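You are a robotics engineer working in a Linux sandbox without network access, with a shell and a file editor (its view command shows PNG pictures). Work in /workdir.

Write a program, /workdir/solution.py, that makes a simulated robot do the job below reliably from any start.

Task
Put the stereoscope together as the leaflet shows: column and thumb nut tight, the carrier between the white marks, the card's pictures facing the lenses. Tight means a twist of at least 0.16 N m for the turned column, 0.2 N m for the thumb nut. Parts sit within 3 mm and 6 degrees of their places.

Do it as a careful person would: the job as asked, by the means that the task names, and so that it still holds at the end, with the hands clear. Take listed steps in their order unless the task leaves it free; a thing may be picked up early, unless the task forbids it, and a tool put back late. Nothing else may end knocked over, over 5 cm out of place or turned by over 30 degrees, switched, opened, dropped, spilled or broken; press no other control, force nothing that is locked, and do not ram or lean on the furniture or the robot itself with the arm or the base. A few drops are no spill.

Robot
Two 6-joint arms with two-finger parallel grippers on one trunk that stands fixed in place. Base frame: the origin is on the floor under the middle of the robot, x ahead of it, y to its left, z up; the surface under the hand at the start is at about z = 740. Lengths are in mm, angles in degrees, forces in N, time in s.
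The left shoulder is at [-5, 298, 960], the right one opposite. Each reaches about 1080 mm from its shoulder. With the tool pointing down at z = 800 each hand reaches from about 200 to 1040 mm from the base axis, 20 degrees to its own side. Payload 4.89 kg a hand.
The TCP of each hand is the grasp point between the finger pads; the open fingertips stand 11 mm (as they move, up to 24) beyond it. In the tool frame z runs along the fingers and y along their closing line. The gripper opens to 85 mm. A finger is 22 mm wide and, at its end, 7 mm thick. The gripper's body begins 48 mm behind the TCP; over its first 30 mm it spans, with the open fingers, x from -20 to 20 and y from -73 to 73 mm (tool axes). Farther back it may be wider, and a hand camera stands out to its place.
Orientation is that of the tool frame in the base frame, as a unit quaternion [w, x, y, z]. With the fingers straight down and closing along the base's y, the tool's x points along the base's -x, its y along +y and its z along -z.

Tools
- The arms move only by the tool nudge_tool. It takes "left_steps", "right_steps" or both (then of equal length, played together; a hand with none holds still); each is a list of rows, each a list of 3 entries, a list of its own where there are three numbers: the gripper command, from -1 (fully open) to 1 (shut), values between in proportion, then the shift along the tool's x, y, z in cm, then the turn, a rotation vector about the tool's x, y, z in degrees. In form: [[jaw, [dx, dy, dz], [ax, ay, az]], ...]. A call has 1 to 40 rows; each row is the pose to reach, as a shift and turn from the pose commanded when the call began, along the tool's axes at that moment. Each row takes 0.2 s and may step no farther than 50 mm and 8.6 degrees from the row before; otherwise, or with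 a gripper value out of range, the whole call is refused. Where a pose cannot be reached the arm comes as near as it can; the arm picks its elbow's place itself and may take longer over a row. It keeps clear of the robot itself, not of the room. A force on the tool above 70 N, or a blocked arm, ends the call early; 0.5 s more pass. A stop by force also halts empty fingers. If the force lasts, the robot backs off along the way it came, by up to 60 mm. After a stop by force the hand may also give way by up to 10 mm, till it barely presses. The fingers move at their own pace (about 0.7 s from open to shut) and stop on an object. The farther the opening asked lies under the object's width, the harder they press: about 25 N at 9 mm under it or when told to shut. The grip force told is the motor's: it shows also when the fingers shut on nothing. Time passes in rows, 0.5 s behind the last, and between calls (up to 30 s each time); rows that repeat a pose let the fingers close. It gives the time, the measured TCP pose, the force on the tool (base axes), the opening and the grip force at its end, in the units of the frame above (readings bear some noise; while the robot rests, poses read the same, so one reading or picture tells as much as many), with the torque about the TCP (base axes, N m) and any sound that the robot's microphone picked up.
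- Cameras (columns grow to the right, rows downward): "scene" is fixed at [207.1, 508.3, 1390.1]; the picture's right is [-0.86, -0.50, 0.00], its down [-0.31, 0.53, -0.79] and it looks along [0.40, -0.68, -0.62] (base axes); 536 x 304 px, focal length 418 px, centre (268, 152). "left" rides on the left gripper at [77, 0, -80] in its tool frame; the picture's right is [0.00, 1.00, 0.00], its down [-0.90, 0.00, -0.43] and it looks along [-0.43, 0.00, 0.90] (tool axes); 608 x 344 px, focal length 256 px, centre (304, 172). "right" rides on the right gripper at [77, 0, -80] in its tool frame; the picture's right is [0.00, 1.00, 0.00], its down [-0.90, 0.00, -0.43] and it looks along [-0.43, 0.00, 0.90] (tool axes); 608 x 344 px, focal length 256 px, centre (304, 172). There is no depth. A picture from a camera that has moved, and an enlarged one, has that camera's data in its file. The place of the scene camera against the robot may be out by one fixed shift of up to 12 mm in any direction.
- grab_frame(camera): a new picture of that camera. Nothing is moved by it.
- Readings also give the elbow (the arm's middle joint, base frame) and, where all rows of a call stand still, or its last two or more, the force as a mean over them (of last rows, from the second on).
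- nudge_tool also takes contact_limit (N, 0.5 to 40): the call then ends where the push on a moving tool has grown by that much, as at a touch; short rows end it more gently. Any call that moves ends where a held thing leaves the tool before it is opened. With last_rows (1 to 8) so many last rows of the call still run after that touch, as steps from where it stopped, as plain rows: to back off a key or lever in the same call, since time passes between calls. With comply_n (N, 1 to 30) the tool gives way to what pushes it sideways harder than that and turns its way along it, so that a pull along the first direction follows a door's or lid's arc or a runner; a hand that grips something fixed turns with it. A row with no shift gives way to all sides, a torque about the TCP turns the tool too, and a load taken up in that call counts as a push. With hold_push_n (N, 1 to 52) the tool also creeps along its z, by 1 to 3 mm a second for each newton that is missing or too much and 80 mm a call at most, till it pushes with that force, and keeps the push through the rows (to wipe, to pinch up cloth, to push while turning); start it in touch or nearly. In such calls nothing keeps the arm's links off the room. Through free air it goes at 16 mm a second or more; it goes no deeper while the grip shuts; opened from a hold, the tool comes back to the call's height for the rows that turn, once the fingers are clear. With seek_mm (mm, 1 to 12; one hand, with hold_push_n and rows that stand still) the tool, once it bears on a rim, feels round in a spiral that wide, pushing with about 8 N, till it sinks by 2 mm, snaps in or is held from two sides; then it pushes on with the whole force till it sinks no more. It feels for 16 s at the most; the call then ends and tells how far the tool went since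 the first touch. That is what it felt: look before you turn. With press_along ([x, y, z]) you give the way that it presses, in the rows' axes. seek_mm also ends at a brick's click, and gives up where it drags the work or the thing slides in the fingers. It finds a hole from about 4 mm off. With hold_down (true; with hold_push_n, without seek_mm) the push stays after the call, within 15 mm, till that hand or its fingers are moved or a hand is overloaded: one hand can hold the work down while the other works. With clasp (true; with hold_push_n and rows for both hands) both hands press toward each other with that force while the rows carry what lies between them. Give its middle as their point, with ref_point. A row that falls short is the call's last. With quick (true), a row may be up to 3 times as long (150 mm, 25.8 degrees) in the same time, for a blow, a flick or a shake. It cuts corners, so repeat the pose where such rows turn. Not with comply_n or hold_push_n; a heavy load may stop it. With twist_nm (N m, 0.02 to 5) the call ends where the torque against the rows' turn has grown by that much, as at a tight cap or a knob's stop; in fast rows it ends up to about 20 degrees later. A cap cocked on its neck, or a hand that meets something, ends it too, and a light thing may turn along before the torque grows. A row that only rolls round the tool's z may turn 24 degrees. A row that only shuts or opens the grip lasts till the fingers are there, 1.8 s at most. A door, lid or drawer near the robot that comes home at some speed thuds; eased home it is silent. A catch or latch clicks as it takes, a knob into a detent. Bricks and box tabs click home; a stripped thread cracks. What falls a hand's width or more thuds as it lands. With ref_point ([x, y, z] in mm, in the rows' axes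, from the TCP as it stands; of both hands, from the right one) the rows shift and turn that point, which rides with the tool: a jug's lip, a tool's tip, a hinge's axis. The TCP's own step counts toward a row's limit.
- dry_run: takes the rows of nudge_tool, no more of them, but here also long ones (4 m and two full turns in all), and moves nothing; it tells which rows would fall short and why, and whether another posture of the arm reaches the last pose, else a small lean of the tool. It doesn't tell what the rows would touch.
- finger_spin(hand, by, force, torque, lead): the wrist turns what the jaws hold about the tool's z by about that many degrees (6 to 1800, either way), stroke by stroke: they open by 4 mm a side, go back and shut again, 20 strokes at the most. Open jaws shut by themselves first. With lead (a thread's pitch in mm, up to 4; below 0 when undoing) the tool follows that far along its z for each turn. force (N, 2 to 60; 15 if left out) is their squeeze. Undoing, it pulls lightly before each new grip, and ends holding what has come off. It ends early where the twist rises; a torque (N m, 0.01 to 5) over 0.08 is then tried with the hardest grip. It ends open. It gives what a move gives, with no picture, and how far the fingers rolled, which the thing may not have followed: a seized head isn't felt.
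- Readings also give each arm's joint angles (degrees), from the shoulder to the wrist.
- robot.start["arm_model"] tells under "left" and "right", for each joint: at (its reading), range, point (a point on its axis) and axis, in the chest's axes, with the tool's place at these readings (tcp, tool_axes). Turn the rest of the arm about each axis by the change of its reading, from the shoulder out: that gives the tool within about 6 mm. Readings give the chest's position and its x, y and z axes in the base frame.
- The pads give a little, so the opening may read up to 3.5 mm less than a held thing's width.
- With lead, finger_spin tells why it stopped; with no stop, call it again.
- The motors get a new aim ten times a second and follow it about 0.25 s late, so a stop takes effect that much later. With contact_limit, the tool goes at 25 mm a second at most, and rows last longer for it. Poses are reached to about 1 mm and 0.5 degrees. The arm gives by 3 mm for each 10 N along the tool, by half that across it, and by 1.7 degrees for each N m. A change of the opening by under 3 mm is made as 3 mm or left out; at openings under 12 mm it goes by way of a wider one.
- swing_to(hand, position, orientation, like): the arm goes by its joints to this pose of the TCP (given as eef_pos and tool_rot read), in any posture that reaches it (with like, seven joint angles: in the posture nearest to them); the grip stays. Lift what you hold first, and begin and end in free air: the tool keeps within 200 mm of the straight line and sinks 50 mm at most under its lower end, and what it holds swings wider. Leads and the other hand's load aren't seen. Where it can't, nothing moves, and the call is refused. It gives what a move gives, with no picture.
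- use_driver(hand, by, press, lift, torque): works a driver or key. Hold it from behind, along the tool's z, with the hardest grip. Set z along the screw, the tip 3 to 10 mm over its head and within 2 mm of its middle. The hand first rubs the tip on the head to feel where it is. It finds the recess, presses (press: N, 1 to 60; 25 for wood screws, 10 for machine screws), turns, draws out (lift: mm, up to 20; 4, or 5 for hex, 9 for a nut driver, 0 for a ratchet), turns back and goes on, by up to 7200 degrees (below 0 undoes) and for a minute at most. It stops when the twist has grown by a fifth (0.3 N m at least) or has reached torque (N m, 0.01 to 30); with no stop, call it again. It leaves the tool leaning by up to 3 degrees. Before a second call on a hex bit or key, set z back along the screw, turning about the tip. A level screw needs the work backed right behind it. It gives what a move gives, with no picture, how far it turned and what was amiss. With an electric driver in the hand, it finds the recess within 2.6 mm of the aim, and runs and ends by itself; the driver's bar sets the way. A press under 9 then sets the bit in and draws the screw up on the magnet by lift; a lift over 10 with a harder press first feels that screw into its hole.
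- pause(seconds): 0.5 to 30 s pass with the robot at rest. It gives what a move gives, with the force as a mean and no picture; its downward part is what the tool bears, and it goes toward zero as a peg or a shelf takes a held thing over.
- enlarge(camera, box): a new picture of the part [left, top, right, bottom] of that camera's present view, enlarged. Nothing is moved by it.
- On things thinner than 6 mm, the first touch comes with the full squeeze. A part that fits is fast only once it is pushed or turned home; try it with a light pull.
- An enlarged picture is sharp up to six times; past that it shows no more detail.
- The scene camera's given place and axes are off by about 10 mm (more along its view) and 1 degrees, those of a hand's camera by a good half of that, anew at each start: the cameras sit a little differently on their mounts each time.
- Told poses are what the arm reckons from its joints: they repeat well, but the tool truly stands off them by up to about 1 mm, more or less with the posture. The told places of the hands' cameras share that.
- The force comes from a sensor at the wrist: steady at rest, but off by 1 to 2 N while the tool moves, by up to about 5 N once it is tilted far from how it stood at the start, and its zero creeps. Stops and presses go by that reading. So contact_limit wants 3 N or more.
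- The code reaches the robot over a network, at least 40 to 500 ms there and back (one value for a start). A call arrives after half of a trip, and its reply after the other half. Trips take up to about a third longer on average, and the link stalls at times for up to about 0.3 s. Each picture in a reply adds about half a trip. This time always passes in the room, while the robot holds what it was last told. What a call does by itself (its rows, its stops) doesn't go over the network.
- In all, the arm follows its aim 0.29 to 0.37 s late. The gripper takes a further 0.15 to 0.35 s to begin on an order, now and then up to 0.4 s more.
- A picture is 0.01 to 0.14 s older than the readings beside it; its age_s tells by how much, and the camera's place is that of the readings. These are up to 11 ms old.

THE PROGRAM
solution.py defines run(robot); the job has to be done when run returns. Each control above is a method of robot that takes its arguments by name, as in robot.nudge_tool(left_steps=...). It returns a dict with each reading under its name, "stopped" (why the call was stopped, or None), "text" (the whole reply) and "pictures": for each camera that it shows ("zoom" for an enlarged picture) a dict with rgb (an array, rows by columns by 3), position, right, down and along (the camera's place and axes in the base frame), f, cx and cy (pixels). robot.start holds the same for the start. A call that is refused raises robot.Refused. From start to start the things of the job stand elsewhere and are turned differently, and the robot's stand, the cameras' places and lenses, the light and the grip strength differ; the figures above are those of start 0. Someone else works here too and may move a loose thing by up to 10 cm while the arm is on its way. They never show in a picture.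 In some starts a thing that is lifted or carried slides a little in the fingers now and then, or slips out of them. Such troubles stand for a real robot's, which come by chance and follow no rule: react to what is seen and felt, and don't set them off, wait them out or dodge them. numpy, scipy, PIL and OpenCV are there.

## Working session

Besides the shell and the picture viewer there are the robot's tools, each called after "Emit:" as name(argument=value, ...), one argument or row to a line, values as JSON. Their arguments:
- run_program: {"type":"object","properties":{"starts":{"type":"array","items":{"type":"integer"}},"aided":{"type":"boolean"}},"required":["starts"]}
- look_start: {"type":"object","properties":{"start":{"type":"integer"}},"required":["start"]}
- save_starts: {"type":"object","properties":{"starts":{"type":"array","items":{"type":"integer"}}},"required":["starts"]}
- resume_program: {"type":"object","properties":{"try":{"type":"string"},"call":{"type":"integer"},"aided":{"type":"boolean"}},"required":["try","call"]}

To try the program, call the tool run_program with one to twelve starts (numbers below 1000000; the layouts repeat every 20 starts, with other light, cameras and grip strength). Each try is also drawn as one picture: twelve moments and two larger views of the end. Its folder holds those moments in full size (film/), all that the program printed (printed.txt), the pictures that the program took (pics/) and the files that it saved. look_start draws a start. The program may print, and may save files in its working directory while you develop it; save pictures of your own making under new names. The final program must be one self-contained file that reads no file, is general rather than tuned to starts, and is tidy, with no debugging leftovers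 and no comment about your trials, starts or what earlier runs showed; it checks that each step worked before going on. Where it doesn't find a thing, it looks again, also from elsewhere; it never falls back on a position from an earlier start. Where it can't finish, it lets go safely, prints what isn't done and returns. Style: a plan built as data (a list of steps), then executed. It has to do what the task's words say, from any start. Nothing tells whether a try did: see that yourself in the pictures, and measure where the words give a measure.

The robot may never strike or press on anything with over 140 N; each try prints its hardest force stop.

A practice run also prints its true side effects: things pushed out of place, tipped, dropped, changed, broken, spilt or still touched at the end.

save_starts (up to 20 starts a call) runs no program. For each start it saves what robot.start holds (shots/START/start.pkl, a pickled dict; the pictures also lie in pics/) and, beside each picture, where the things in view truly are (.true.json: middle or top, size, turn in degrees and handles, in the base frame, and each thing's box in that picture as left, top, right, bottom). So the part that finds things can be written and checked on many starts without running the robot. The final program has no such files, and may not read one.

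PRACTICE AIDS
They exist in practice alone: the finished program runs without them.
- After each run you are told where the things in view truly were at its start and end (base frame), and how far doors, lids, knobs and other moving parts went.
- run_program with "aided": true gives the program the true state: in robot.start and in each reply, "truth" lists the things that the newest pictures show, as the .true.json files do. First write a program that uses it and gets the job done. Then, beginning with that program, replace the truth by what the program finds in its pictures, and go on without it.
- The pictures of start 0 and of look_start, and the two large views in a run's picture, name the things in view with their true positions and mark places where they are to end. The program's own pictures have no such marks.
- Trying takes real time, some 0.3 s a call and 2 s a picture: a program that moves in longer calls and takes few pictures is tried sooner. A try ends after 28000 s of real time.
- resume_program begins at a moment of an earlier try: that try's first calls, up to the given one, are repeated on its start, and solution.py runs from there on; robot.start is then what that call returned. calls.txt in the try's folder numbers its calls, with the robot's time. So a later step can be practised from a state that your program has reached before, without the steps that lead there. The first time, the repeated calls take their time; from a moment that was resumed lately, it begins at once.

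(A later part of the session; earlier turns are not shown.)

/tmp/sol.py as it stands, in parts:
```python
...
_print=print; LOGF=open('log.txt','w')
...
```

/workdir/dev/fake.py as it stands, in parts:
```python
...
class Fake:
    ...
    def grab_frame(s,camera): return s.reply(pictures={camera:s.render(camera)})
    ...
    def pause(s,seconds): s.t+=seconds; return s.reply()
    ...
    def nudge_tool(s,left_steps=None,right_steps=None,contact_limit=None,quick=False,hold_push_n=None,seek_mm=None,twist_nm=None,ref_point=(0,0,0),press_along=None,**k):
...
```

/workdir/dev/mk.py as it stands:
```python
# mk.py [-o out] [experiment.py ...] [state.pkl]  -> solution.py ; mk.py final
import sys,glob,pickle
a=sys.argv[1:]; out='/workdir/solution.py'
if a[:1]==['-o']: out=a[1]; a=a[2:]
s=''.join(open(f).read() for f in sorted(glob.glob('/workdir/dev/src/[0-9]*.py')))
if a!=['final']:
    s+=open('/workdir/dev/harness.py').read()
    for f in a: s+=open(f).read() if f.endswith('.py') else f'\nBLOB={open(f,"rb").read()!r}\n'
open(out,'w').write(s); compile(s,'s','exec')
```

View /workdir/runs/024_start42/film.png

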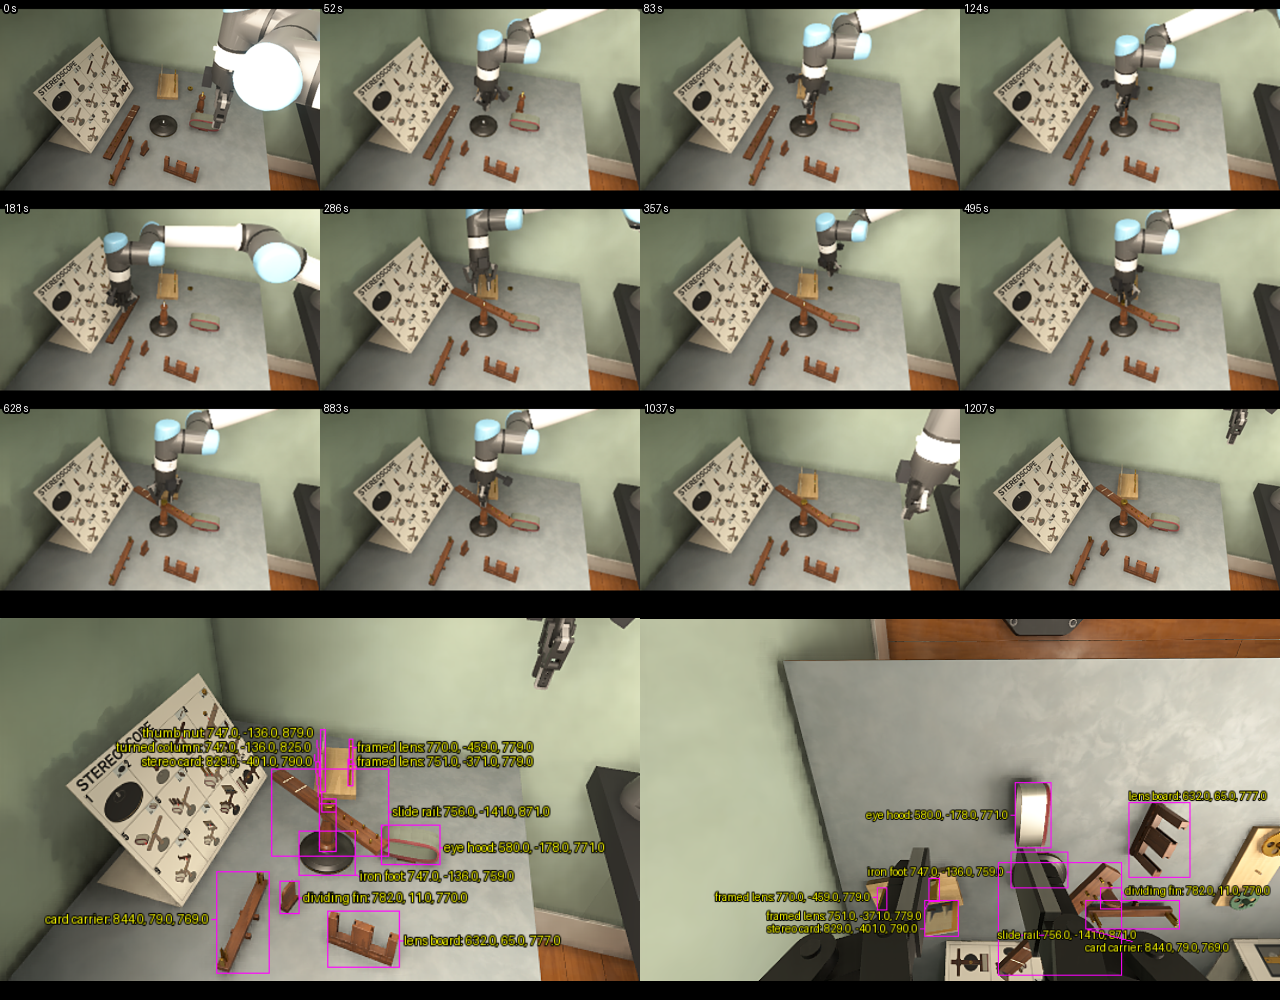

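```bash
cd /workdir; cat runs/024_start42/log.txt | cut -c1-200 | sed -n 200,330p | grep -v examine
```

```text
    call173 t=396.8 r  {'contact_limit': 5} pos=[618.7, -341.4, 767.8] F=[-0.1, -0.1, 0.0] T=0.01 o=39.6  
  confirm#31 nut n=3 0.89 last=0.87 d=[-0.   0.1 -0.1 -0.  -0.   0.2] at=[ 618.6 -341.4  740.3] yaw=0.0 tilt=0.0 ERR=[-0.4 -0.4  0.3] T-56/0
    call175 t=398.4 r  {} pos=[618.7, -341.4, 767.9] F=[0.4, 0.0, 0.2] T=0.01 o=26.3  
  take: right (0, 0, 9) reach 5.5 lean 0 cost 0.14 opening 26.3 share 0.91 TRUE-in-tool=[-0.3  0.3 20.9] est=[ 0.1  0.  20.6] T-56/0 est-0/0 
  rolls: (-160, 160) 
    call177 t=400.5 r  {} pos=[618.4, -341.3, 797.4] F=[-0.4, -0.2, -1.3] T=-0.02 o=26.3  
    call178 t=406.9 r  {'quick': False} pos=[736.6, -106.2, 948.3] F=[-0.1, -0.7, -0.3] T=0.01 o=26.3  
    call179 t=408.4 r  {'quick': False} pos=[746.0, -85.7, 953.9] F=[-0.1, -0.4, 0.2] T=0.0 o=26.3  
  grip#32 nut share=0.89/0.91 change=[ 0.  0.  0. -0. -0.  0.] seen-grip=[ 1.6  0.1 -1.9 -0.1 -0.8  0. ] TRUE-in-tool=[ 0.1  0.3 20.9] est=[ 0.1  0.  20.6] T116/0 est172/0
    call181 t=412.2 r  {'quick': False, 'contact_limit': 6} pos=[747.1, -135.4, 929.4] F=[0.2, 0.2, -0.2] T=0.0 o=26.3  
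  confirm#33 foot n=3 0.89 last=0.86 d=[-0.2  0.8 -0.5 -0.  -0.  -0.2] at=[ 746.4 -136.5  739.6] yaw=-15.9 tilt=0.4 ERR=[ 0.5 -0.5 -0.4] T157/0
    call183 t=414.3 r  {'contact_limit': 8} pos=[747.1, -136.0, 916.3] F=[0.1, -0.5, -0.3] T=0.01 o=26.3  
    call184 t=415.8 r  {} pos=[747.2, -136.0, 916.8] F=[-0.4, -0.6, -0.6] T=0.0 o=26.3  
    call185 t=417.4 r  {} pos=[747.0, -136.1, 916.4] F=[0.2, 0.2, -0.3] T=0.0 o=26.3  
    call186 t=420.3 r  {'contact_limit': 3.5} pos=[746.1, -136.3, 907.4] F=[0.1, -0.1, 0.1] T=0.0 o=26.3 stopped in row 11 (right hand): the force on the tool changed by as much as was asked; the 
  lower: 7.8 [ 0.8  0.3  7.8  0.2 -0.2 -0.1] 
    call187 t=424.0 r  {'hold_push_n': 6, 'twist_nm': 0.14} pos=[746.2, -136.6, 906.3] F=[-0.9, 0.1, 4.9] T=0.03 o=26.3  
    call188 t=428.6 r  {} pos=[746.5, -136.6, 906.4] F=[-0.1, -0.2, 0.4] T=0.01 o=35.5  
    call189 t=430.4 r  {} pos=[746.5, -136.5, 906.7] F=[-0.3, 0.2, 0.8] T=0.01 o=26.3  
    call190 t=434.2 r  {'hold_push_n': 6, 'twist_nm': 0.14} pos=[746.6, -136.0, 905.8] F=[-0.5, -0.2, 4.5] T=0.04 o=26.3  
    call191 t=438.8 r  {} pos=[746.4, -136.1, 905.7] F=[0.2, 0.3, 0.4] T=-0.01 o=35.9  
    call192 t=440.6 r  {} pos=[745.3, -136.3, 905.7] F=[0.4, 0.8, 0.1] T=0.01 o=26.6  
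    call193 t=444.4 r  {'hold_push_n': 6, 'twist_nm': 0.14} pos=[745.8, -136.8, 904.6] F=[-1.1, -1.7, 6.4] T=0.03 o=26.6  
    call194 t=449.0 r  {} pos=[745.7, -136.7, 904.4] F=[0.2, 0.3, 0.5] T=0.0 o=35.5  
    call195 t=450.8 r  {} pos=[745.6, -136.3, 904.4] F=[0.1, 1.8, 0.3] T=0.01 o=26.6  
    call196 t=454.5 r  {'hold_push_n': 6, 'twist_nm': 0.14} pos=[746.2, -136.5, 903.1] F=[-1.9, -1.5, 6.0] T=0.02 o=26.6  
    call197 t=459.1 r  {} pos=[746.0, -136.2, 903.3] F=[-0.1, 0.0, 0.2] T=0.01 o=35.9  
    call198 t=460.3 r  {} pos=[746.0, -136.0, 903.2] F=[0.1, 0.4, 0.0] T=0.0 o=26.6  
    call199 t=464.2 r  {'hold_push_n': 6, 'twist_nm': 0.14} pos=[746.2, -136.4, 901.9] F=[-0.8, 0.2, 4.9] T=0.05 o=26.6  
    call200 t=468.8 r  {} pos=[746.0, -136.5, 901.9] F=[-0.2, 0.3, 0.6] T=0.01 o=35.5  
    call201 t=469.9 r  {} pos=[746.1, -136.2, 902.0] F=[0.1, 1.0, 0.9] T=0.01 o=26.6  
    call202 t=473.8 r  {'hold_push_n': 6, 'twist_nm': 0.14} pos=[746.6, -136.5, 900.9] F=[-1.4, -0.3, 4.3] T=0.04 o=26.6  
    call203 t=478.4 r  {} pos=[746.6, -136.6, 900.9] F=[-0.1, -0.4, -0.1] T=0.0 o=35.9  
    call204 t=480.2 r  {} pos=[746.4, -136.4, 901.1] F=[2.6, 1.1, 0.1] T=0.0 o=26.6  
    call205 t=486.1 r  {'hold_push_n': 6, 'twist_nm': 0.14} pos=[746.4, -136.3, 899.8] F=[-0.5, 0.7, 6.0] T=0.03 o=26.6  
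    call206 t=490.7 r  {} pos=[745.6, -136.4, 899.9] F=[-0.3, 0.3, -0.1] T=0.0 o=35.9  
    call207 t=491.8 r  {} pos=[745.7, -136.1, 900.1] F=[-2.9, -0.3, 0.3] T=0.02 o=26.6  
    call208 t=494.6 r  {'hold_push_n': 6, 'twist_nm': 0.14} pos=[746.5, -135.7, 898.6] F=[-1.1, -0.1, 0.4] T=-0.06 o=26.6 stopped in row 11 (right hand): the torque grew by the amount asked; the comma
    call209 t=495.8 r  {'hold_push_n': 5} pos=[746.7, -135.6, 898.5] F=[-1.1, 0.1, 6.1] T=0.07 o=26.6  
    call210 t=497.0 r  {'hold_push_n': 5} pos=[746.7, -135.5, 898.3] F=[-0.7, -0.6, 3.6] T=0.12 o=26.3  
    call211 t=498.1 r  {'hold_push_n': 5} pos=[746.9, -135.5, 898.1] F=[0.0, -0.9, 6.1] T=0.15 o=26.3  
    call212 t=499.3 r  {'hold_push_n': 5} pos=[747.0, -135.4, 898.0] F=[0.2, -0.5, 5.4] T=0.18 o=26.6  
    call213 t=500.5 r  {'hold_push_n': 5} pos=[747.2, -135.3, 897.9] F=[0.2, -0.2, 4.0] T=0.21 o=26.6  
    call214 t=503.3 r  {} pos=[746.7, -135.5, 897.7] F=[0.5, -0.2, 0.0] T=0.01 o=35.5  
    call215 t=504.4 r  {} pos=[746.8, -136.6, 898.2] F=[3.3, 1.7, 0.0] T=0.03 o=26.6  
    call216 t=512.3 r finger_spin {'hand': 'right', 'by': 60, 'force': 60, 'torque': 0.30000000000000004, 'lead': 1.25} pos=[746.8, -137.0, 899.0] F=[0.2, -0.6, -0.5] T=0.01 o=40.7  
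    call217 t=514.1 r  {} pos=[746.2, -135.9, 899.7] F=[3.4, 0.6, -0.3] T=0.01 o=26.3  
    call218 t=515.1 r  {'hold_push_n': 6, 'twist_nm': 0.14} pos=[746.3, -136.0, 899.5] F=[0.5, -0.7, -0.5] T=-0.14 o=26.3 stopped in row 2 (right hand): the torque grew by the amount asked; the comman
    call219 t=516.3 r  {'hold_push_n': 5} pos=[746.5, -135.7, 898.9] F=[-1.7, -0.5, 8.3] T=0.23 o=26.6  
    call220 t=517.4 r  {'hold_push_n': 5} pos=[746.6, -135.8, 898.4] F=[-0.6, -0.7, 3.6] T=0.18 o=26.6  
    call221 t=518.6 r  {'hold_push_n': 5} pos=[746.6, -135.8, 898.2] F=[-0.4, -1.0, 3.2] T=0.15 o=26.6  
    call222 t=519.8 r  {'hold_push_n': 5} pos=[746.6, -135.7, 897.8] F=[-0.6, -0.6, 4.2] T=0.11 o=26.6  
    call223 t=521.0 r  {'hold_push_n': 5} pos=[746.4, -135.5, 897.6] F=[-0.7, -1.1, 4.2] T=0.16 o=26.3  
    call224 t=523.7 r  {} pos=[746.2, -135.5, 897.7] F=[0.2, -0.2, 0.0] T=0.02 o=35.5  
    call225 t=525.8 r  {} pos=[746.2, -136.2, 898.4] F=[0.6, 0.5, 0.1] T=0.03 o=26.6  
    call226 t=534.2 r finger_spin {'hand': 'right', 'by': 60, 'force': 60, 'torque': 0.30000000000000004, 'lead': 1.25} pos=[746.3, -136.6, 898.8] F=[0.0, 0.1, 0.4] T=0.02 o=40.7  
    call227 t=536.0 r  {} pos=[746.3, -136.1, 899.6] F=[0.3, 0.5, 1.0] T=0.03 o=26.6  
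    call228 t=537.0 r  {'hold_push_n': 6, 'twist_nm': 0.14} pos=[746.4, -136.2, 899.2] F=[0.0, -0.6, 0.0] T=-0.16 o=26.3 stopped in row 2 (right hand): the torque grew by the amount asked; the command
    call229 t=538.2 r  {'hold_push_n': 5} pos=[746.4, -135.9, 899.0] F=[-1.4, -0.5, 7.2] T=0.23 o=26.6  
    call230 t=539.3 r  {'hold_push_n': 5} pos=[746.4, -135.9, 898.5] F=[-1.1, -0.6, 2.9] T=0.21 o=26.6  
    call231 t=540.5 r  {'hold_push_n': 5} pos=[746.5, -136.0, 898.1] F=[-1.3, -0.7, 5.4] T=0.16 o=26.6  
    call232 t=541.7 r  {'hold_push_n': 5} pos=[746.5, -135.9, 897.7] F=[-1.2, -0.4, 5.2] T=0.12 o=26.6  
    call233 t=542.8 r  {'hold_push_n': 5} pos=[746.6, -136.1, 897.1] F=[-1.2, 0.1, 4.1] T=0.09 o=26.3  
    call234 t=545.6 r  {} pos=[746.6, -136.2, 897.0] F=[0.3, -0.4, -0.1] T=0.01 o=35.5  
    call235 t=546.8 r  {} pos=[746.4, -136.4, 897.6] F=[3.3, 0.8, -0.6] T=0.0 o=26.6  
    call236 t=554.6 r finger_spin {'hand': 'right', 'by': 60, 'force': 60, 'torque': 0.30000000000000004, 'lead': 1.25} pos=[746.8, -136.6, 898.9] F=[-0.9, 0.4, -0.4] T=0.01 o=40.7  
    call237 t=556.4 r  {} pos=[746.0, -135.5, 900.4] F=[2.7, 0.7, 0.5] T=0.03 o=26.6  
    call238 t=557.4 r  {'hold_push_n': 6, 'twist_nm': 0.14} pos=[746.2, -135.7, 899.4] F=[2.0, -0.6, -0.5] T=-0.15 o=26.3 stopped in row 3 (right hand): the torque grew by the amount asked; the comman
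    call239 t=558.6 r  {'hold_push_n': 5} pos=[746.2, -135.4, 899.2] F=[-0.4, -0.9, 5.3] T=0.23 o=26.6  
    call240 t=559.8 r  {'hold_push_n': 5} pos=[746.2, -135.2, 898.8] F=[-0.5, -1.0, 4.9] T=0.19 o=26.6  
    call241 t=561.0 r  {'hold_push_n': 5} pos=[746.2, -135.1, 898.4] F=[2.6, 0.9, 3.0] T=0.18 o=26.6  
    call242 t=562.1 r  {'hold_push_n': 5} pos=[746.4, -134.9, 898.1] F=[2.1, -0.1, 3.2] T=0.11 o=26.6  
    call243 t=563.3 r  {'hold_push_n': 5} pos=[746.6, -135.1, 897.8] F=[2.5, 0.3, 4.0] T=0.15 o=26.3  
    call244 t=566.1 r  {} pos=[745.6, -135.2, 897.9] F=[0.0, -0.6, 0.0] T=0.01 o=35.5  
    call245 t=567.9 r  {} pos=[745.9, -136.3, 898.7] F=[-0.5, 2.1, -0.1] T=0.0 o=26.3  
    call246 t=576.0 r finger_spin {'hand': 'right', 'by': 60, 'force': 60, 'torque': 0.30000000000000004, 'lead': 1.25} pos=[746.2, -135.8, 898.6] F=[0.2, 0.2, 0.2] T=0.01 o=40.7  
    call247 t=577.8 r  {} pos=[746.4, -136.8, 899.6] F=[0.2, 0.1, -0.4] T=0.0 o=26.6  
    call248 t=578.8 r  {'hold_push_n': 6, 'twist_nm': 0.14} pos=[746.3, -136.9, 898.6] F=[0.7, 0.0, -0.2] T=-0.19 o=26.6 stopped in row 3 (right hand): the torque grew by the amount asked; the command
    call249 t=580.0 r  {'hold_push_n': 5} pos=[746.3, -136.8, 898.4] F=[-1.3, -0.9, 5.5] T=0.24 o=26.3  
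    call250 t=581.2 r  {'hold_push_n': 5} pos=[746.3, -136.8, 898.1] F=[-1.2, -1.4, 5.0] T=0.21 o=26.6  
    call251 t=582.4 r  {'hold_push_n': 5} pos=[746.2, -136.8, 897.7] F=[-1.3, -0.3, 5.1] T=0.18 o=26.6  
    call252 t=583.5 r  {'hold_push_n': 5} pos=[746.1, -136.7, 897.0] F=[-0.7, 0.1, 3.1] T=0.07 o=26.6  
    call253 t=584.7 r  {'hold_push_n': 5} pos=[746.1, -136.9, 896.3] F=[-0.8, -1.0, 3.1] T=0.12 o=26.3  
    call254 t=587.1 r  {} pos=[746.1, -136.9, 896.2] F=[0.1, -0.4, 0.2] T=0.01 o=35.5  
    call255 t=588.9 r  {} pos=[746.6, -136.3, 899.1] F=[-0.2, 0.5, -0.2] T=0.01 o=26.3  
    call256 t=596.7 r finger_spin {'hand': 'right', 'by': 60, 'force': 60, 'torque': 0.30000000000000004, 'lead': 1.25} pos=[746.5, -136.4, 898.9] F=[-0.1, -0.8, -0.1] T=0.01 o=40.7  
    call257 t=598.7 r  {} pos=[746.5, -136.4, 899.1] F=[-0.2, -0.7, -0.1] T=0.0 o=26.6  
    call258 t=599.8 r  {'hold_push_n': 6, 'twist_nm': 0.14} pos=[746.5, -136.5, 898.6] F=[0.0, 1.1, 0.1] T=-0.18 o=26.3 stopped in row 3 (right hand): the torque grew by the amount asked; the commande
    call259 t=601.0 r  {'hold_push_n': 5} pos=[746.6, -136.4, 898.5] F=[-1.9, -1.6, 7.1] T=0.23 o=26.6  
    call260 t=602.2 r  {'hold_push_n': 5} pos=[746.5, -136.4, 898.1] F=[-0.4, -1.2, 3.4] T=0.22 o=26.6  
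    call261 t=603.4 r  {'hold_push_n': 5} pos=[746.6, -136.3, 897.4] F=[-1.9, -0.5, 4.6] T=0.15 o=26.6  
    call262 t=604.5 r  {'hold_push_n': 5} pos=[746.5, -136.4, 896.7] F=[-0.8, -0.6, 2.7] T=0.06 o=26.6  
    call263 t=605.7 r  {'hold_push_n': 5} pos=[746.5, -136.4, 896.2] F=[-0.6, 0.3, 4.7] T=0.15 o=26.3  
    call264 t=608.5 r  {} pos=[746.5, -136.4, 896.2] F=[0.1, -0.7, 0.2] T=0.0 o=35.5  
    call265 t=610.3 r  {} pos=[746.4, -136.3, 898.9] F=[0.1, -0.2, -0.3] T=-0.01 o=26.6  
    call266 t=628.3 r finger_spin {'hand': 'right', 'by': 60, 'force': 60, 'torque': 0.30000000000000004, 'lead': 1.25} pos=[746.2, -136.0, 897.9] F=[0.3, -0.1, -0.6] T=0.01 o=40.0  
    call267 t=629.5 r  {} pos=[746.2, -136.2, 898.8] F=[-0.1, 2.4, -0.7] T=0.0 o=26.6  
#### nut: the nut does not get tight
    call268 t=630.9 r  {} pos=[746.3, -136.5, 899.1] F=[0.3, -0.3, 0.2] T=0.01 o=39.2  
    call269 t=632.9 r  {} pos=[746.4, -136.8, 969.3] F=[-0.4, -0.3, -0.4] T=-0.01 o=39.2  
    call270 t=634.4 r  {} pos=[746.4, -136.8, 969.3] F=[-0.6, -0.5, -0.1] T=-0.01 o=0.0  
    call271 t=637.7 r  {'quick': True} pos=[450.0, -149.7, 1100.1] F=[0.4, -0.5, -0.2] T=0.01 o=0.0  
    call273 t=640.1 r  {'quick': True} pos=[450.0, -350.1, 1099.9] F=[1.1, 0.3, -0.3] T=0.0 o=0.0  
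    call275 t=642.8 r  {'quick': True} pos=[700.3, -319.8, 1099.4] F=[-0.2, -0.8, 0.0] T=-0.01 o=0.0  
    call277 t=644.8 r  {'quick': True} pos=[790.1, -280.5, 1099.9] F=[-1.0, -0.4, -0.2] T=0.0 o=0.0  
    call279 t=647.5 r  {'quick': True} pos=[720.5, -250.8, 1100.1] F=[0.2, 0.0, 0.0] T=0.0 o=0.0  
    call281 t=651.1 r  {'quick': True} pos=[720.1, -20.2, 1100.9] F=[0.2, 0.0, -0.8] T=0.0 o=0.0  
    call283 t=655.0 r  {'quick': True} pos=[619.6, 149.9, 1100.2] F=[-0.6, -0.1, 0.4] T=0.0 o=0.0  
    call285 t=657.6 r  {'quick': True} pos=[449.7, 59.5, 1100.1] F=[0.7, -0.3, 0.3] T=0.0 o=0.0  
  follow_rail: at=[ 747.  -136.9  859.8] yaw=-25.8 tilt=0.4 ERR=[-0.  -0.3 -0.2] T-26/0 cpu=6.6
  survey: wall -581.0 mount [-5.42 -4.36  3.68 -0.3  -0.16  0.14] cpu=14.9
===== nut t 657.6 call 286
    call287 t=674.5 r  {'quick': True} pos=[739.1, -149.0, 933.8] F=[0.0, -0.1, -0.4] T=0.01 o=0.0  
    call289 t=677.3 r  {'quick': True} pos=[771.3, -180.1, 922.8] F=[0.9, 0.0, -1.3] T=0.03 o=0.0  
  confirm#34 column n=2 0.71 last=0.69 d=[-0.3  0.2 -0.7  0.3 -0.3  0.7] at=[ 746.5 -137.   765.3] yaw=174.1 tilt=0.5 ERR=[-0.1 -0.6 -0.7] T38/0
  fits: nut True [ 0.3 -0.  -0.  -0.1 -0.  -0. ] 
    call291 t=680.1 r  {'quick': True} pos=[758.1, -143.0, 989.4] F=[0.1, -0.3, -0.6] T=0.0 o=0.0  
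    call293 t=683.9 r  {'quick': True} pos=[745.5, -135.9, 968.0] F=[0.6, -0.7, 0.2] T=0.01 o=0.0  
```

```bash
cd /workdir; ls runs/024_start42 | grep -v fit | head -40; grep -n -i "finger_spin" runs/024_start42/calls.txt | head; sed -n 214,218p runs/024_start42/calls.txt | cut -c1-600; grep -rn -i "torque asked" runs/*/printed.txt runs/*/log.txt runs/*/calls.txt 2>/dev/null | cut -c1-400 | head -20
```

```text
calls.txt
film
film.png
log.txt
pics
printed.txt
solution.py
state_022_column.pkl
state_059_rail.pkl
state_069_trouble.pkl
state_088_rail.pkl
state_111_nut.pkl
state_129_trouble.pkl
state_146_nut.pkl
state_267_trouble.pkl
state_286_nut.pkl
state_359_trouble.pkl
state_378_nut.pkl
state_451_trouble.pkl
state_470_nut.pkl
state_544_trouble.pkl
tcps.pkl
216:216 512.3 s finger_spin
226:226 534.2 s finger_spin
236:236 554.6 s finger_spin
246:246 576.0 s finger_spin
256:256 596.7 s finger_spin
266:266 628.3 s finger_spin
308:308 712.8 s finger_spin
318:318 732.8 s finger_spin
328:328 753.8 s finger_spin
338:338 774.2 s finger_spin
214 503.3 s nudge_tool
215 504.4 s nudge_tool
216 512.3 s finger_spin
217 514.1 s nudge_tool
218 515.1 s nudge_tool
runs/011_start1/printed.txt:2:spin 149.5 [571.4, -172.0, 847.4] F [0.1, 0.3, 0.1] T [-0.03, 0.01, -0.01] o 43.5 roll 11.3 ['fingers rolled: 402.0', 'strokes: 5', 'stopped: the twist at the wrist rose to the torque asked for'] [('iron foot', [573.0, -172.0, 759.0], -31.0, 0), ('turned column', [573.0, -172.0, 825.0], -52.0, 0)]
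runs/020_start1/printed.txt:1:spin 380.2 [572.0, -171.6, 897.6] Fz 0.3 T 0.01 o 39.7 0.1 roll 60.9 ['fingers rolled: 50.0', 'strokes: 2', 'stopped: the twist at the wrist rose to the torque asked for'] [('iron f', -26.0), ('slide ', -67.0), ('turned', 113.0), ('thumb ', 56.0)]
```

```bash
cd /workdir; cat > dev/e8.py <<'E'

def run(robot):
    def tr(r): return [(t['name'][:6],t['yaw']) for t in r.get('truth',[]) if t['name'][:4] in('iron','slid','turn','thum')]
    _print(robot.start['text'][:1500])
    for k in range(3):
        r=robot.finger_spin(hand='right',by=60,force=60,torque=0.3,lead=1.25)
        _print(r['text'], r['stopped'], [k for k in r if not k.startswith(('left','right'))])
        r=robot.grab_frame(camera='scene'); _print(tr(r))
    for k in range(2):
        r=robot.finger_spin(hand='right',by=30,force=60,torque=0.4)
        _print([l for l in r['text'].split('\n') if not l.startswith(('left','right'))], r['stopped'])
        r=robot.grab_frame(camera='scene'); _print(tr(r))
E
python3 dev/mk.py dev/e8.py
```

```text
(no output)
```

Emit:
resume_program(
  try="024_start42",
  call=215,
  aided=true,
)

```text
start 42: the program ran to its end; ended at 543 s after 10 calls; force stops 0; side effects: none; picture: runs/025_start42/film.png
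truly, at the start (base frame, mm): iron foot middle [747.0, -136.0, 759.0], turned 157.0 degrees; slide rail middle [903.0, -69.0, 751.0], turned -92.0 degrees; eye hood middle [580.0, -178.0, 771.0], turned -88.0 degrees; lens board middle [632.0, 65.0, 777.0], turned -97.0 degrees; framed lens middle [751.0, -371.0, 779.0], turned 12.0 degrees; framed lens middle [770.0, -459.0, 779.0], turned 12.0 degrees; dividing fin middle [782.0, 11.0, 770.0], turned 74.0 degrees; card carrier middle [844.0, 79.0, 769.0], turned 1.0 degrees; stereo card middle [829.0, -401.0, 790.0], turned 12.0 degrees; turned column middle [610.0, -271.0, 799.0], turned -122.0 degrees; thumb nut middle [679.0, -419.0, 747.0], turned -104.0 degrees; slotted holder middle [795.0, -408.0, 748.0], turned -78.0 degrees; new wheel middle [655.0, 325.0, 764.0], turned -90.0 degrees
truly, at the end (base frame, mm): iron foot middle [747.0, -136.0, 759.0], turned 156.0 degrees; slide rail middle [756.0, -140.0, 871.0], turned -22.0 degrees; eye hood middle [580.0, -178.0, 771.0], turned -88.0 degrees; lens board middle [632.0, 65.0, 777.0], turned -97.0 degrees; framed lens middle [751.0, -371.0, 779.0], turned 12.0 degrees; framed lens middle [770.0, -459.0, 779.0], turned 12.0 degrees; dividing fin middle [782.0, 11.0, 770.0], turned 74.0 degrees; card carrier middle [844.0, 79.0, 769.0], turned 1.0 degrees; stereo card middle [829.0, -401.0, 790.0], turned 12.0 degrees; turned column middle [747.0, -136.0, 825.0], turned 40.0 degrees; thumb nut middle [747.0, -136.0, 879.0], turned 96.0 degrees; slotted holder middle [795.0, -408.0, 748.0], turned -78.0 degrees; leaflet middle [1064.0, -137.0, 873.0], turned -92.0 degrees
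 99.0)]
time_s: 520.6
left_eef_pos: [379.9, 379.8, 1129.7]
left_tool_rot: [0.0, 0.002, 1.0, -0.003]
left_wrist_force: [0.0, -0.9, 0.1]
left_mean force: [0.04, -0.99, 0.12]
left_ft_torque: [0.13, -0.01, -0.02]
left_opening: 85.1
left_finger_force: 0.0
left_joint angles: [-17.6, -27.7, 0.0, 112.5, 84.8, 89.7, -17.9]
left_elbow: [-126.0, 354.1, 1336.0]
right_eef_pos: [746.3, -136.7, 898.7]
right_tool_rot: [-0.002, -0.438, 0.899, 0.001]
right_wrist_force: [-0.3, 0.3, 0.0]
right_mean force: [-0.37, 0.22, -0.17]
right_ft_torque: [-0.03, -0.05, 0.01]
right_opening: 40.0
right_finger_force: 0.0
right_joint angles: [12.0, 39.1, 0.0, 73.1, 112.1, 89.9, -39.9]
right_elbow: [321.0, -357.0, 1290.0]
chest position: [0.1, -0.0, 960.0]
chest axes: [[1.0, 0.0, 0.0], [0.0, 1.0, 0.0], [0.0, 0.0, 1.0]]
fingers rolled: 60.0
strokes: 1 None ['stopped', 'text', 'time_s', 'chest position', 'chest axes', 'fingers rolled', 'strokes', 'truth', 'pictures']
[('iron f', 156.0), ('slide ', -21.0), ('turned', 40.0), ('thumb ', 98.0)]
time_s: 529.8
left_eef_pos: [379.9, 379.8, 1129.7]
left_tool_rot: [0.0, 0.002, 1.0, -0.003]
left_wrist_force: [0.0, -0.9, -0.1]
left_mean force: [0.01, -1.07, 0.0]
left_ft_torque: [0.12, 0.0, -0.02]
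left_opening: 85.1
left_finger_force: 0.1
left_joint angles: [-17.6, -27.7, 0.0, 112.5, 84.8, 89.7, -17.9]
left_elbow: [-126.0, 354.1, 1336.0]
right_eef_pos: [746.8, -136.2, 898.7]
right_tool_rot: [-0.004, 0.072, 0.997, 0.0]
right_wrist_force: [0.3, 0.1, 0.1]
right_mean force: [0.33, 0.06, 0.08]
right_ft_torque: [-0.02, 0.05, 0.02]
right_opening: 40.7
right_finger_force: 0.0
right_joint angles: [12.0, 39.3, 0.0, 72.8, 111.7, 89.9, 20.3]
right_elbow: [322.1, -357.1, 1289.0]
chest position: [0.1, -0.0, 960.0]
chest axes: [[1.0, 0.0, 0.0], [0.0, 1.0, 0.0], [0.0, 0.0, 1.0]]
fingers rolled: 60.0
strokes: 1 None ['stopped', 'text', 'time_s', 'chest position', 'chest axes', 'fingers rolled', 'strokes', 'truth', 'pictures']
[('iron f', 156.0), ('slide ', -21.0), ('turned', 40.0), ('thumb ', 97.0)]
['time_s: 536.5', 'chest position: [0.1, -0.0, 960.0]', 'chest axes: [[1.0, 0.0, 0.0], [0.0, 1.0, 0.0], [0.0, 0.0, 1.0]]', 'fingers rolled: 30.0', 'strokes: 1'] None
[('iron f', 156.0), ('slide ', -22.0), ('turned', 40.0), ('thumb ', 96.0)]
['time_s: 542.7', 'chest position: [0.1, -0.0, 960.0]', 'chest axes: [[1.0, 0.0, 0.0], [0.0, 1.0, 0.0], [0.0, 0.0, 1.0]]', 'fingers rolled: 30.0', 'strokes: 1'] None
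[('iron f', 156.0), ('slide ', -22.0), ('turned', 40.0), ('thumb ', 96.0)]
```

```bash
cd /workdir; head -c 1500 runs/025_start42/printed.txt; cat > dev/e8.py <<'E'

def run(robot):
    def tr():
        r=robot.grab_frame(camera='scene'); return [(t['name'][:6],t['yaw']) for t in r.get('truth',[]) if t['name'][:4] in('iron','slid','turn','thum')]
    def row(j,a,z=0): return [j,[0,0,z],[0,0,a]]
    def show(m,r): _print(m,r['right_eef_pos'],r['right_wrist_force'],r['right_ft_torque'],r['right_opening'],r['right_finger_force'],(r['stopped'] or '')[:60])
    show('start',robot.start); _print(tr())
    for k in range(8):
        show('A',robot.nudge_tool(right_steps=[row(1,2.5),row(1,5)]))
    _print(tr())
    show('P',robot.pause(seconds=1)); show('P',robot.pause(seconds=2))
    for lim in (0.22,0.24,0.26,0.28,0.3,0.33):
        show('open',robot.nudge_tool(right_steps=[row(0.16,0),row(0.16,0),row(0.16,-10),row(0.16,-20)]))
        show('shut',robot.nudge_tool(right_steps=[row(1,0)]))
        show('B%s'%lim,robot.nudge_tool(right_steps=[row(1,2.5*i) for i in range(1,11)],twist_nm=lim))
        _print(tr())
    for k in range(2):
        show('open',robot.nudge_tool(right_steps=[row(0.16,0),row(0.16,0),row(0.16,-20),row(0.16,-40),row(0.16,-60)]))
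        show('shut',robot.nudge_tool(right_steps=[row(1,0)]))
        show('C',robot.nudge_tool(right_steps=[row(1,20*i) for i in range(1,4)]))
        _print(tr())
E
python3 dev/mk.py dev/e8.py
```

```text
time_s: 504.4
left_eef_pos: [380.1, 379.9, 1129.7]
left_tool_rot: [0.0, 0.002, 1.0, -0.003]
left_wrist_force: [-0.2, -1.1, -0.1]
left_ft_torque: [0.16, -0.03, -0.02]
left_opening: 85.1
left_finger_force: 0.1
left_joint angles: [-17.6, -27.7, 0.0, 112.5, 84.8, 89.7, -17.9]
left_elbow: [-126.0, 354.1, 1336.0]
right_eef_pos: [746.6, -136.4, 898.5]
right_tool_rot: [0.0, 0.997, -0.072, 0.0]
right_wrist_force: [3.3, 1.7, 0.0]
right_ft_torque: [-0.04, 0.04, 0.03]
right_opening: 26.6
right_finger_force: 21.7
right_joint angles: [12.0, 39.1, 0.0, 73.3, 112.4, 90.0, -159.7]
right_elbow: [321.1, -357.0, 1290.0]
right joints allow a turn about the tool's z of: [330.0, -10.0]
chest position: [0.2, -0.0, 960.0]
chest axes: [[1.0, 0.0, -0.0001], [0.0, 1.0, 0.0], [0.0001, 0.0, 1.0]]
time_s: 512.3
left_eef_pos: [379.9, 379.8, 1129.7]
left_tool_rot: [0.0, 0.002, 1.0, -0.003]
left_wrist_force: [0.1, -1.1, 0.1]
left_mean force: [0.04, -0.99, 0.13]
left_ft_torque: [0.15, 0.01, -0.02]
left_opening: 85.1
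left_finger_force: 0.0
left_joint angles: [-17.6, -27.7, 0.0, 112.5, 84.7, 89.7, -17.8]
left_elbow: [-126.0, 354.1, 1336.0]
right_eef_pos: [746.7, -137.0, 898.8]
right_tool_rot: [0.001, 0.827, -0.563, -0.002]
right_wrist_force: [0.2, -0.6, -0.5]
right_mean force: [0.21, -0.41, -0.33]
right_ft_torque: [0.08, 0.02, 0.01]
right_opening: 40.7
right_finger_force: 0.0
right_joint angles: [12.0, 39.2, 0.0, 73.0, 111.9, 89.9, -99.5]
right_elbow: [320.9, -356.9, 1289.1]
chest position: [0.1, -0.0, 960.0]
ch
```

Emit:
resume_program(
  try="024_start42",
  call=215,
  aided=true,
)

```text
start 42: the program ran to its end; ended at 572 s after 44 calls; force stops 0; side effects: stereo nut is still touched; picture: runs/026_start42/film.png
truly, at the start (base frame, mm): iron foot middle [747.0, -136.0, 759.0], turned 157.0 degrees; slide rail middle [903.0, -69.0, 751.0], turned -92.0 degrees; eye hood middle [580.0, -178.0, 771.0], turned -88.0 degrees; lens board middle [632.0, 65.0, 777.0], turned -97.0 degrees; framed lens middle [751.0, -371.0, 779.0], turned 12.0 degrees; framed lens middle [770.0, -459.0, 779.0], turned 12.0 degrees; dividing fin middle [782.0, 11.0, 770.0], turned 74.0 degrees; card carrier middle [844.0, 79.0, 769.0], turned 1.0 degrees; stereo card middle [829.0, -401.0, 790.0], turned 12.0 degrees; turned column middle [610.0, -271.0, 799.0], turned -122.0 degrees; thumb nut middle [679.0, -419.0, 747.0], turned -104.0 degrees; slotted holder middle [795.0, -408.0, 748.0], turned -78.0 degrees; new wheel middle [655.0, 325.0, 764.0], turned -90.0 degrees
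truly, at the end (base frame, mm): iron foot middle [746.0, -136.0, 759.0], turned 156.0 degrees; slide rail middle [756.0, -141.0, 871.0], turned -27.0 degrees; eye hood middle [580.0, -178.0, 771.0], turned -88.0 degrees; lens board middle [632.0, 65.0, 777.0], turned -97.0 degrees; dividing fin middle [782.0, 11.0, 770.0], turned 74.0 degrees; card carrier middle [844.0, 79.0, 769.0], turned 1.0 degrees; stereo card middle [829.0, -401.0, 790.0], turned 12.0 degrees; turned column middle [746.0, -136.0, 825.0], turned 36.0 degrees; thumb nut middle [747.0, -136.0, 879.0], turned 90.0 degrees; slotted holder middle [795.0, -408.0, 748.0], turned -78.0 degrees; leaflet middle [1064.0, -137.0, 873.0], turned -92.0 degrees
46.6, -136.7, 899.5] [-0.1, 0.2, -0.4] [0.01, -0.08, -0.06] 26.6 21.6 stopped in row 3 (right hand): the torque grew by the amount
[('iron f', 156.0), ('slide ', -21.0), ('turned', 41.0), ('thumb ', 99.0)]
open [746.5, -136.7, 899.5] [0.4, -0.3, -0.2] [0.03, 0.04, 0.0] 35.9 0.1 
shut [746.5, -136.7, 899.6] [-0.1, 0.6, 0.3] [-0.02, -0.05, 0.01] 26.6 21.8 
B0.24 [746.5, -136.7, 899.5] [0.3, -0.1, 0.5] [-0.02, 0.05, -0.1] 26.3 21.8 stopped in row 9 (right hand): the torque grew by the amount
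[('iron f', 156.0), ('slide ', -21.0), ('turned', 41.0), ('thumb ', 98.0)]
open [746.5, -136.7, 899.5] [0.7, -0.2, -0.3] [0.02, 0.08, 0.0] 35.9 0.0 
shut [746.5, -136.7, 899.6] [0.5, -0.2, 0.4] [0.02, 0.11, -0.03] 26.6 21.6 
B0.26 [746.5, -136.6, 899.5] [-0.1, 0.2, -0.2] [-0.08, -0.01, -0.1] 26.6 22.1 stopped in row 10 (right hand): the torque grew by the amoun
[('iron f', 156.0), ('slide ', -21.0), ('turned', 41.0), ('thumb ', 98.0)]
open [746.5, -136.7, 899.5] [-0.7, -0.5, 0.3] [0.06, -0.11, 0.01] 35.9 0.1 
shut [746.5, -136.6, 899.6] [-0.9, 0.2, 0.5] [-0.1, -0.11, -0.03] 26.6 21.9 
B0.28 [746.4, -136.6, 899.5] [0.6, 0.5, 0.3] [-0.06, 0.06, -0.08] 26.6 21.5 stopped in row 10 (right hand): the torque grew by the amoun
[('iron f', 156.0), ('slide ', -22.0), ('turned', 40.0), ('thumb ', 97.0)]
open [746.4, -136.6, 899.5] [-0.1, -0.3, 0.6] [0.03, -0.03, 0.0] 35.9 0.1 
shut [746.5, -136.6, 899.6] [-0.1, -0.7, 0.6] [0.09, -0.03, 0.0] 26.6 22.5 
B0.3 [746.4, -136.5, 899.5] [-0.2, -0.6, -0.4] [0.07, -0.05, 0.2] 26.6 21.4 
[('iron f', 156.0), ('slide ', -22.0), ('turned', 40.0), ('thumb ', 96.0)]
open [746.4, -136.6, 899.5] [0.5, -0.4, -0.5] [0.06, 0.05, 0.0] 35.9 0.0 
shut [746.4, -136.6, 899.6] [0.4, -0.2, -0.5] [0.02, 0.05, 0.01] 26.6 21.8 
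B0.33 [746.3, -136.5, 899.5] [0.4, -0.4, -0.3] [0.07, 0.0, 0.16] 26.6 22.4 
[('iron f', 156.0), ('slide ', -22.0), ('turned', 40.0), ('thumb ', 95.0)]
open [745.9, -135.1, 899.5] [0.1, -0.1, -0.7] [0.01, 0.02, 0.0] 35.9 0.0 
shut [746.1, -136.3, 899.7] [0.3, -3.4, 0.1] [0.0, 0.01, 0.0] 26.6 21.7 
C [745.8, -135.3, 899.9] [-1.5, -2.7, 0.3] [-0.03, 0.01, 0.07] 26.6 21.2 
[('iron f', 156.0), ('slide ', -26.0), ('turned', 36.0), ('thumb ', 91.0)]
open [745.7, -135.3, 899.9] [0.0, -0.1, 0.1] [0.02, -0.01, -0.01] 35.9 0.1 
shut [745.9, -136.0, 899.9] [0.1, -2.9, 0.6] [-0.03, -0.02, 0.01] 26.6 22.0 
C [745.6, -135.1, 899.7] [-2.6, -1.4, 0.4] [-0.04, 0.06, 0.06] 26.6 21.9 
[('iron f', 156.0), ('slide ', -27.0), ('turned', 36.0), ('thumb ', 90.0)]
```

```bash
cd /workdir; cat runs/026_start42/printed.txt | head -30; grep -h "finger_force" runs/0*/printed.txt | sort | uniq -c | sort -rn | head; grep -h "hold_push_n': 5" runs/023_start41/log.txt | cut -c1-150
```

```text
start [746.6, -136.4, 898.5] [3.3, 1.7, 0.0] [-0.04, 0.04, 0.03] 26.6 21.7 
[('iron f', 156.0), ('slide ', -20.0), ('turned', 41.0), ('thumb ', 102.0)]
A [746.0, -136.1, 898.5] [0.4, 3.4, -0.4] [-0.01, 0.03, 0.11] 26.6 21.7 
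A [746.2, -136.1, 898.8] [-0.1, 3.3, 0.0] [0.0, -0.03, 0.13] 26.6 22.1 
A [746.0, -136.3, 899.1] [-0.4, 2.9, 0.0] [0.09, -0.08, 0.2] 26.3 21.9 
A [746.2, -136.3, 899.3] [0.4, -0.1, -0.3] [0.04, 0.04, 0.28] 26.6 21.4 
A [746.3, -136.3, 899.5] [0.0, 0.0, 0.4] [0.04, -0.01, 0.19] 26.6 21.6 
A [746.2, -136.4, 899.6] [0.3, 2.7, -0.1] [0.01, 0.06, 0.14] 26.6 21.8 
A [746.2, -136.2, 899.7] [1.3, 1.8, 0.3] [0.2, -0.11, 0.07] 26.6 21.6 
A [746.4, -136.5, 899.8] [2.4, 2.1, 0.3] [-0.04, -0.02, 0.15] 26.3 21.3 
[('iron f', 156.0), ('slide ', -21.0), ('turned', 41.0), ('thumb ', 99.0)]
P [746.4, -136.6, 899.8] [3.1, 1.8, 0.2] [-0.01, 0.03, 0.09] 26.3 21.8 
P [746.4, -136.6, 899.9] [2.7, 2.2, 0.4] [-0.07, 0.02, 0.04] 26.3 22.1 
open [746.4, -136.9, 899.5] [0.1, 0.2, -0.3] [-0.03, 0.0, 0.01] 35.5 0.0 
shut [746.5, -136.7, 899.5] [0.8, 1.2, 0.0] [-0.01, 0.04, 0.01] 26.6 21.6 
B0.22 [746.6, -136.7, 899.5] [-0.1, 0.2, -0.4] [0.01, -0.08, -0.06] 26.6 21.6 stopped in row 3 (right hand): the torque grew by the amount
[('iron f', 156.0), ('slide ', -21.0), ('turned', 41.0), ('thumb ', 99.0)]
open [746.5, -136.7, 899.5] [0.4, -0.3, -0.2] [0.03, 0.04, 0.0] 35.9 0.1 
shut [746.5, -136.7, 899.6] [-0.1, 0.6, 0.3] [-0.02, -0.05, 0.01] 26.6 21.8 
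B0.24 [746.5, -136.7, 899.5] [0.3, -0.1, 0.5] [-0.02, 0.05, -0.1] 26.3 21.8 stopped in row 9 (right hand): the torque grew by the amount
[('iron f', 156.0), ('slide ', -21.0), ('turned', 41.0), ('thumb ', 98.0)]
open [746.5, -136.7, 899.5] [0.7, -0.2, -0.3] [0.02, 0.08, 0.0] 35.9 0.0 
shut [746.5, -136.7, 899.6] [0.5, -0.2, 0.4] [0.02, 0.11, -0.03] 26.6 21.6 
B0.26 [746.5, -136.6, 899.5] [-0.1, 0.2, -0.2] [-0.08, -0.01, -0.1] 26.6 22.1 stopped in row 10 (right hand): the torque grew by the amoun
[('iron f', 156.0), ('slide ', -21.0), ('turned', 41.0), ('thumb ', 98.0)]
open [746.5, -136.7, 899.5] [-0.7, -0.5, 0.3] [0.06, -0.11, 0.01] 35.9 0.1 
shut [746.5, -136.6, 899.6] [-0.9, 0.2, 0.5] [-0.1, -0.11, -0.03] 26.6 21.9 
B0.28 [746.4, -136.6, 899.5] [0.6, 0.5, 0.3] [-0.06, 0.06, -0.08] 26.6 21.5 stopped in row 10 (right hand): the torque grew by the amoun
[('iron f', 156.0), ('slide ', -22.0), ('turned', 40.0), ('thumb ', 97.0)]
open [746.4, -136.6, 899.5] [-0.1, -0.3, 0.6] [0.03, -0.03, 0.0] 35.9 0.1 
      8 left_finger_force: 0.1
      3 right_finger_force: 0.1
      3 right_finger_force: 0.0
      3 left_finger_force: 0.0
      1 {'stopped': 'the jaws are shut, and hold nothing', 'time_s': 82.1, 'right_eef_pos': [568.8, -171.0, 855.0], 'right_tool_rot': [0.007, -0.377, 0.926, 0.001], 'right_wrist_force': [0.3, 0.0, 0.4], 'right_mean force': [0.21, -0.09, 0.47], 'right_ft_torque': [-0.01, 0.04, 0.02], 'right_opening': 0.0, 'right_finger_force': 26.9, 'right_joint angles': [12.3, 21.2, 0.0, 110.4, 132.5, 89.7, -32.1], 'right_elbow': [209.0, -379.9, 1355.9], 'fingers rolled': 0.0, 'strokes': 0}
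      1 {'stopped': 'the jaws are shut, and hold nothing', 'time_s': 79.2, 'right_eef_pos': [568.8, -171.0, 855.0], 'right_tool_rot': [0.007, -0.377, 0.926, 0.001], 'right_wrist_force': [0.4, -0.1, 0.4], 'right_mean force': [0.22, -0.11, 0.48], 'right_ft_torque': [0.0, 0.05, 0.02], 'right_opening': 0.0, 'right_finger_force': 26.7, 'right_joint angles': [12.3, 21.2, 0.0, 110.4, 132.5, 89.7, -32.1], 'right_elbow': [209.0, -379.9, 1355.9], 'fingers rolled': 0.0, 'strokes': 0}
      1 {'stopped': 'the jaws are shut, and hold nothing', 'time_s': 76.2, 'right_eef_pos': [568.8, -171.0, 855.0], 'right_tool_rot': [0.007, -0.377, 0.926, 0.001], 'right_wrist_force': [0.2, -0.1, 0.6], 'right_mean force': [0.22, -0.09, 0.48], 'right_ft_torque': [0.01, 0.02, 0.02], 'right_opening': 0.0, 'right_finger_force': 26.8, 'right_joint angles': [12.3, 21.2, 0.0, 110.4, 132.5, 89.7, -32.1], 'right_elbow': [209.0, -379.9, 1355.9], 'fingers rolled': 0.0, 'strokes': 0}
      1 {'stopped': 'the grip shut on nothing', 'time_s': 73.1, 'right_eef_pos': [568.8, -171.0, 855.0], 'right_tool_rot': [0.007, -0.378, 0.926, 0.001], 'right_wrist_force': [0.3, -0.3, 0.5], 'right_mean force': [0.21, -0.11, 0.46], 'right_ft_torque': [0.03, 0.03, 0.02], 'right_opening': 0.0, 'right_finger_force': 27.0, 'right_joint angles': [12.3, 21.2, 0.0, 110.4, 132.5, 89.7, -32.1], 'right_elbow': [209.0, -379.9, 1355.9], 'fingers rolled': 140.0, 'strokes': 2}
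      1 right_finger_force: 27.0
      1 right_finger_force: 26.9
    call58 t=130.0 r  {'hold_push_n': 5} pos=[571.0, -171.4, 846.6] F=[-0.9, -0.9, 7.7] T=0.26 o=29.2  
    call59 t=131.2 r  {'hold_push_n': 5} pos=[571.0, -171.4, 846.6] F=[-0.7, -1.0, 5.3] T=0.3 o=29.2  
    call131 t=321.3 r  {'hold_push_n': 5} pos=[571.9, -171.5, 898.9] F=[-1.1, -0.6, 6.9] T=0.29 o=26.9  
    call132 t=322.4 r  {'hold_push_n': 5} pos=[571.8, -171.4, 898.9] F=[-1.1, -0.8, 5.3] T=0.29 o=26.9  
    call133 t=323.6 r  {'hold_push_n': 5} pos=[572.0, -171.2, 898.8] F=[-0.1, -0.1, 4.3] T=0.25 o=26.9  
    call134 t=324.7 r  {'hold_push_n': 5} pos=[572.1, -171.2, 898.6] F=[0.2, -0.2, 2.7] T=0.23 o=26.9  
    call135 t=325.8 r  {'hold_push_n': 5} pos=[572.0, -171.3, 898.2] F=[0.3, 0.0, 3.1] T=0.2 o=26.9  
```

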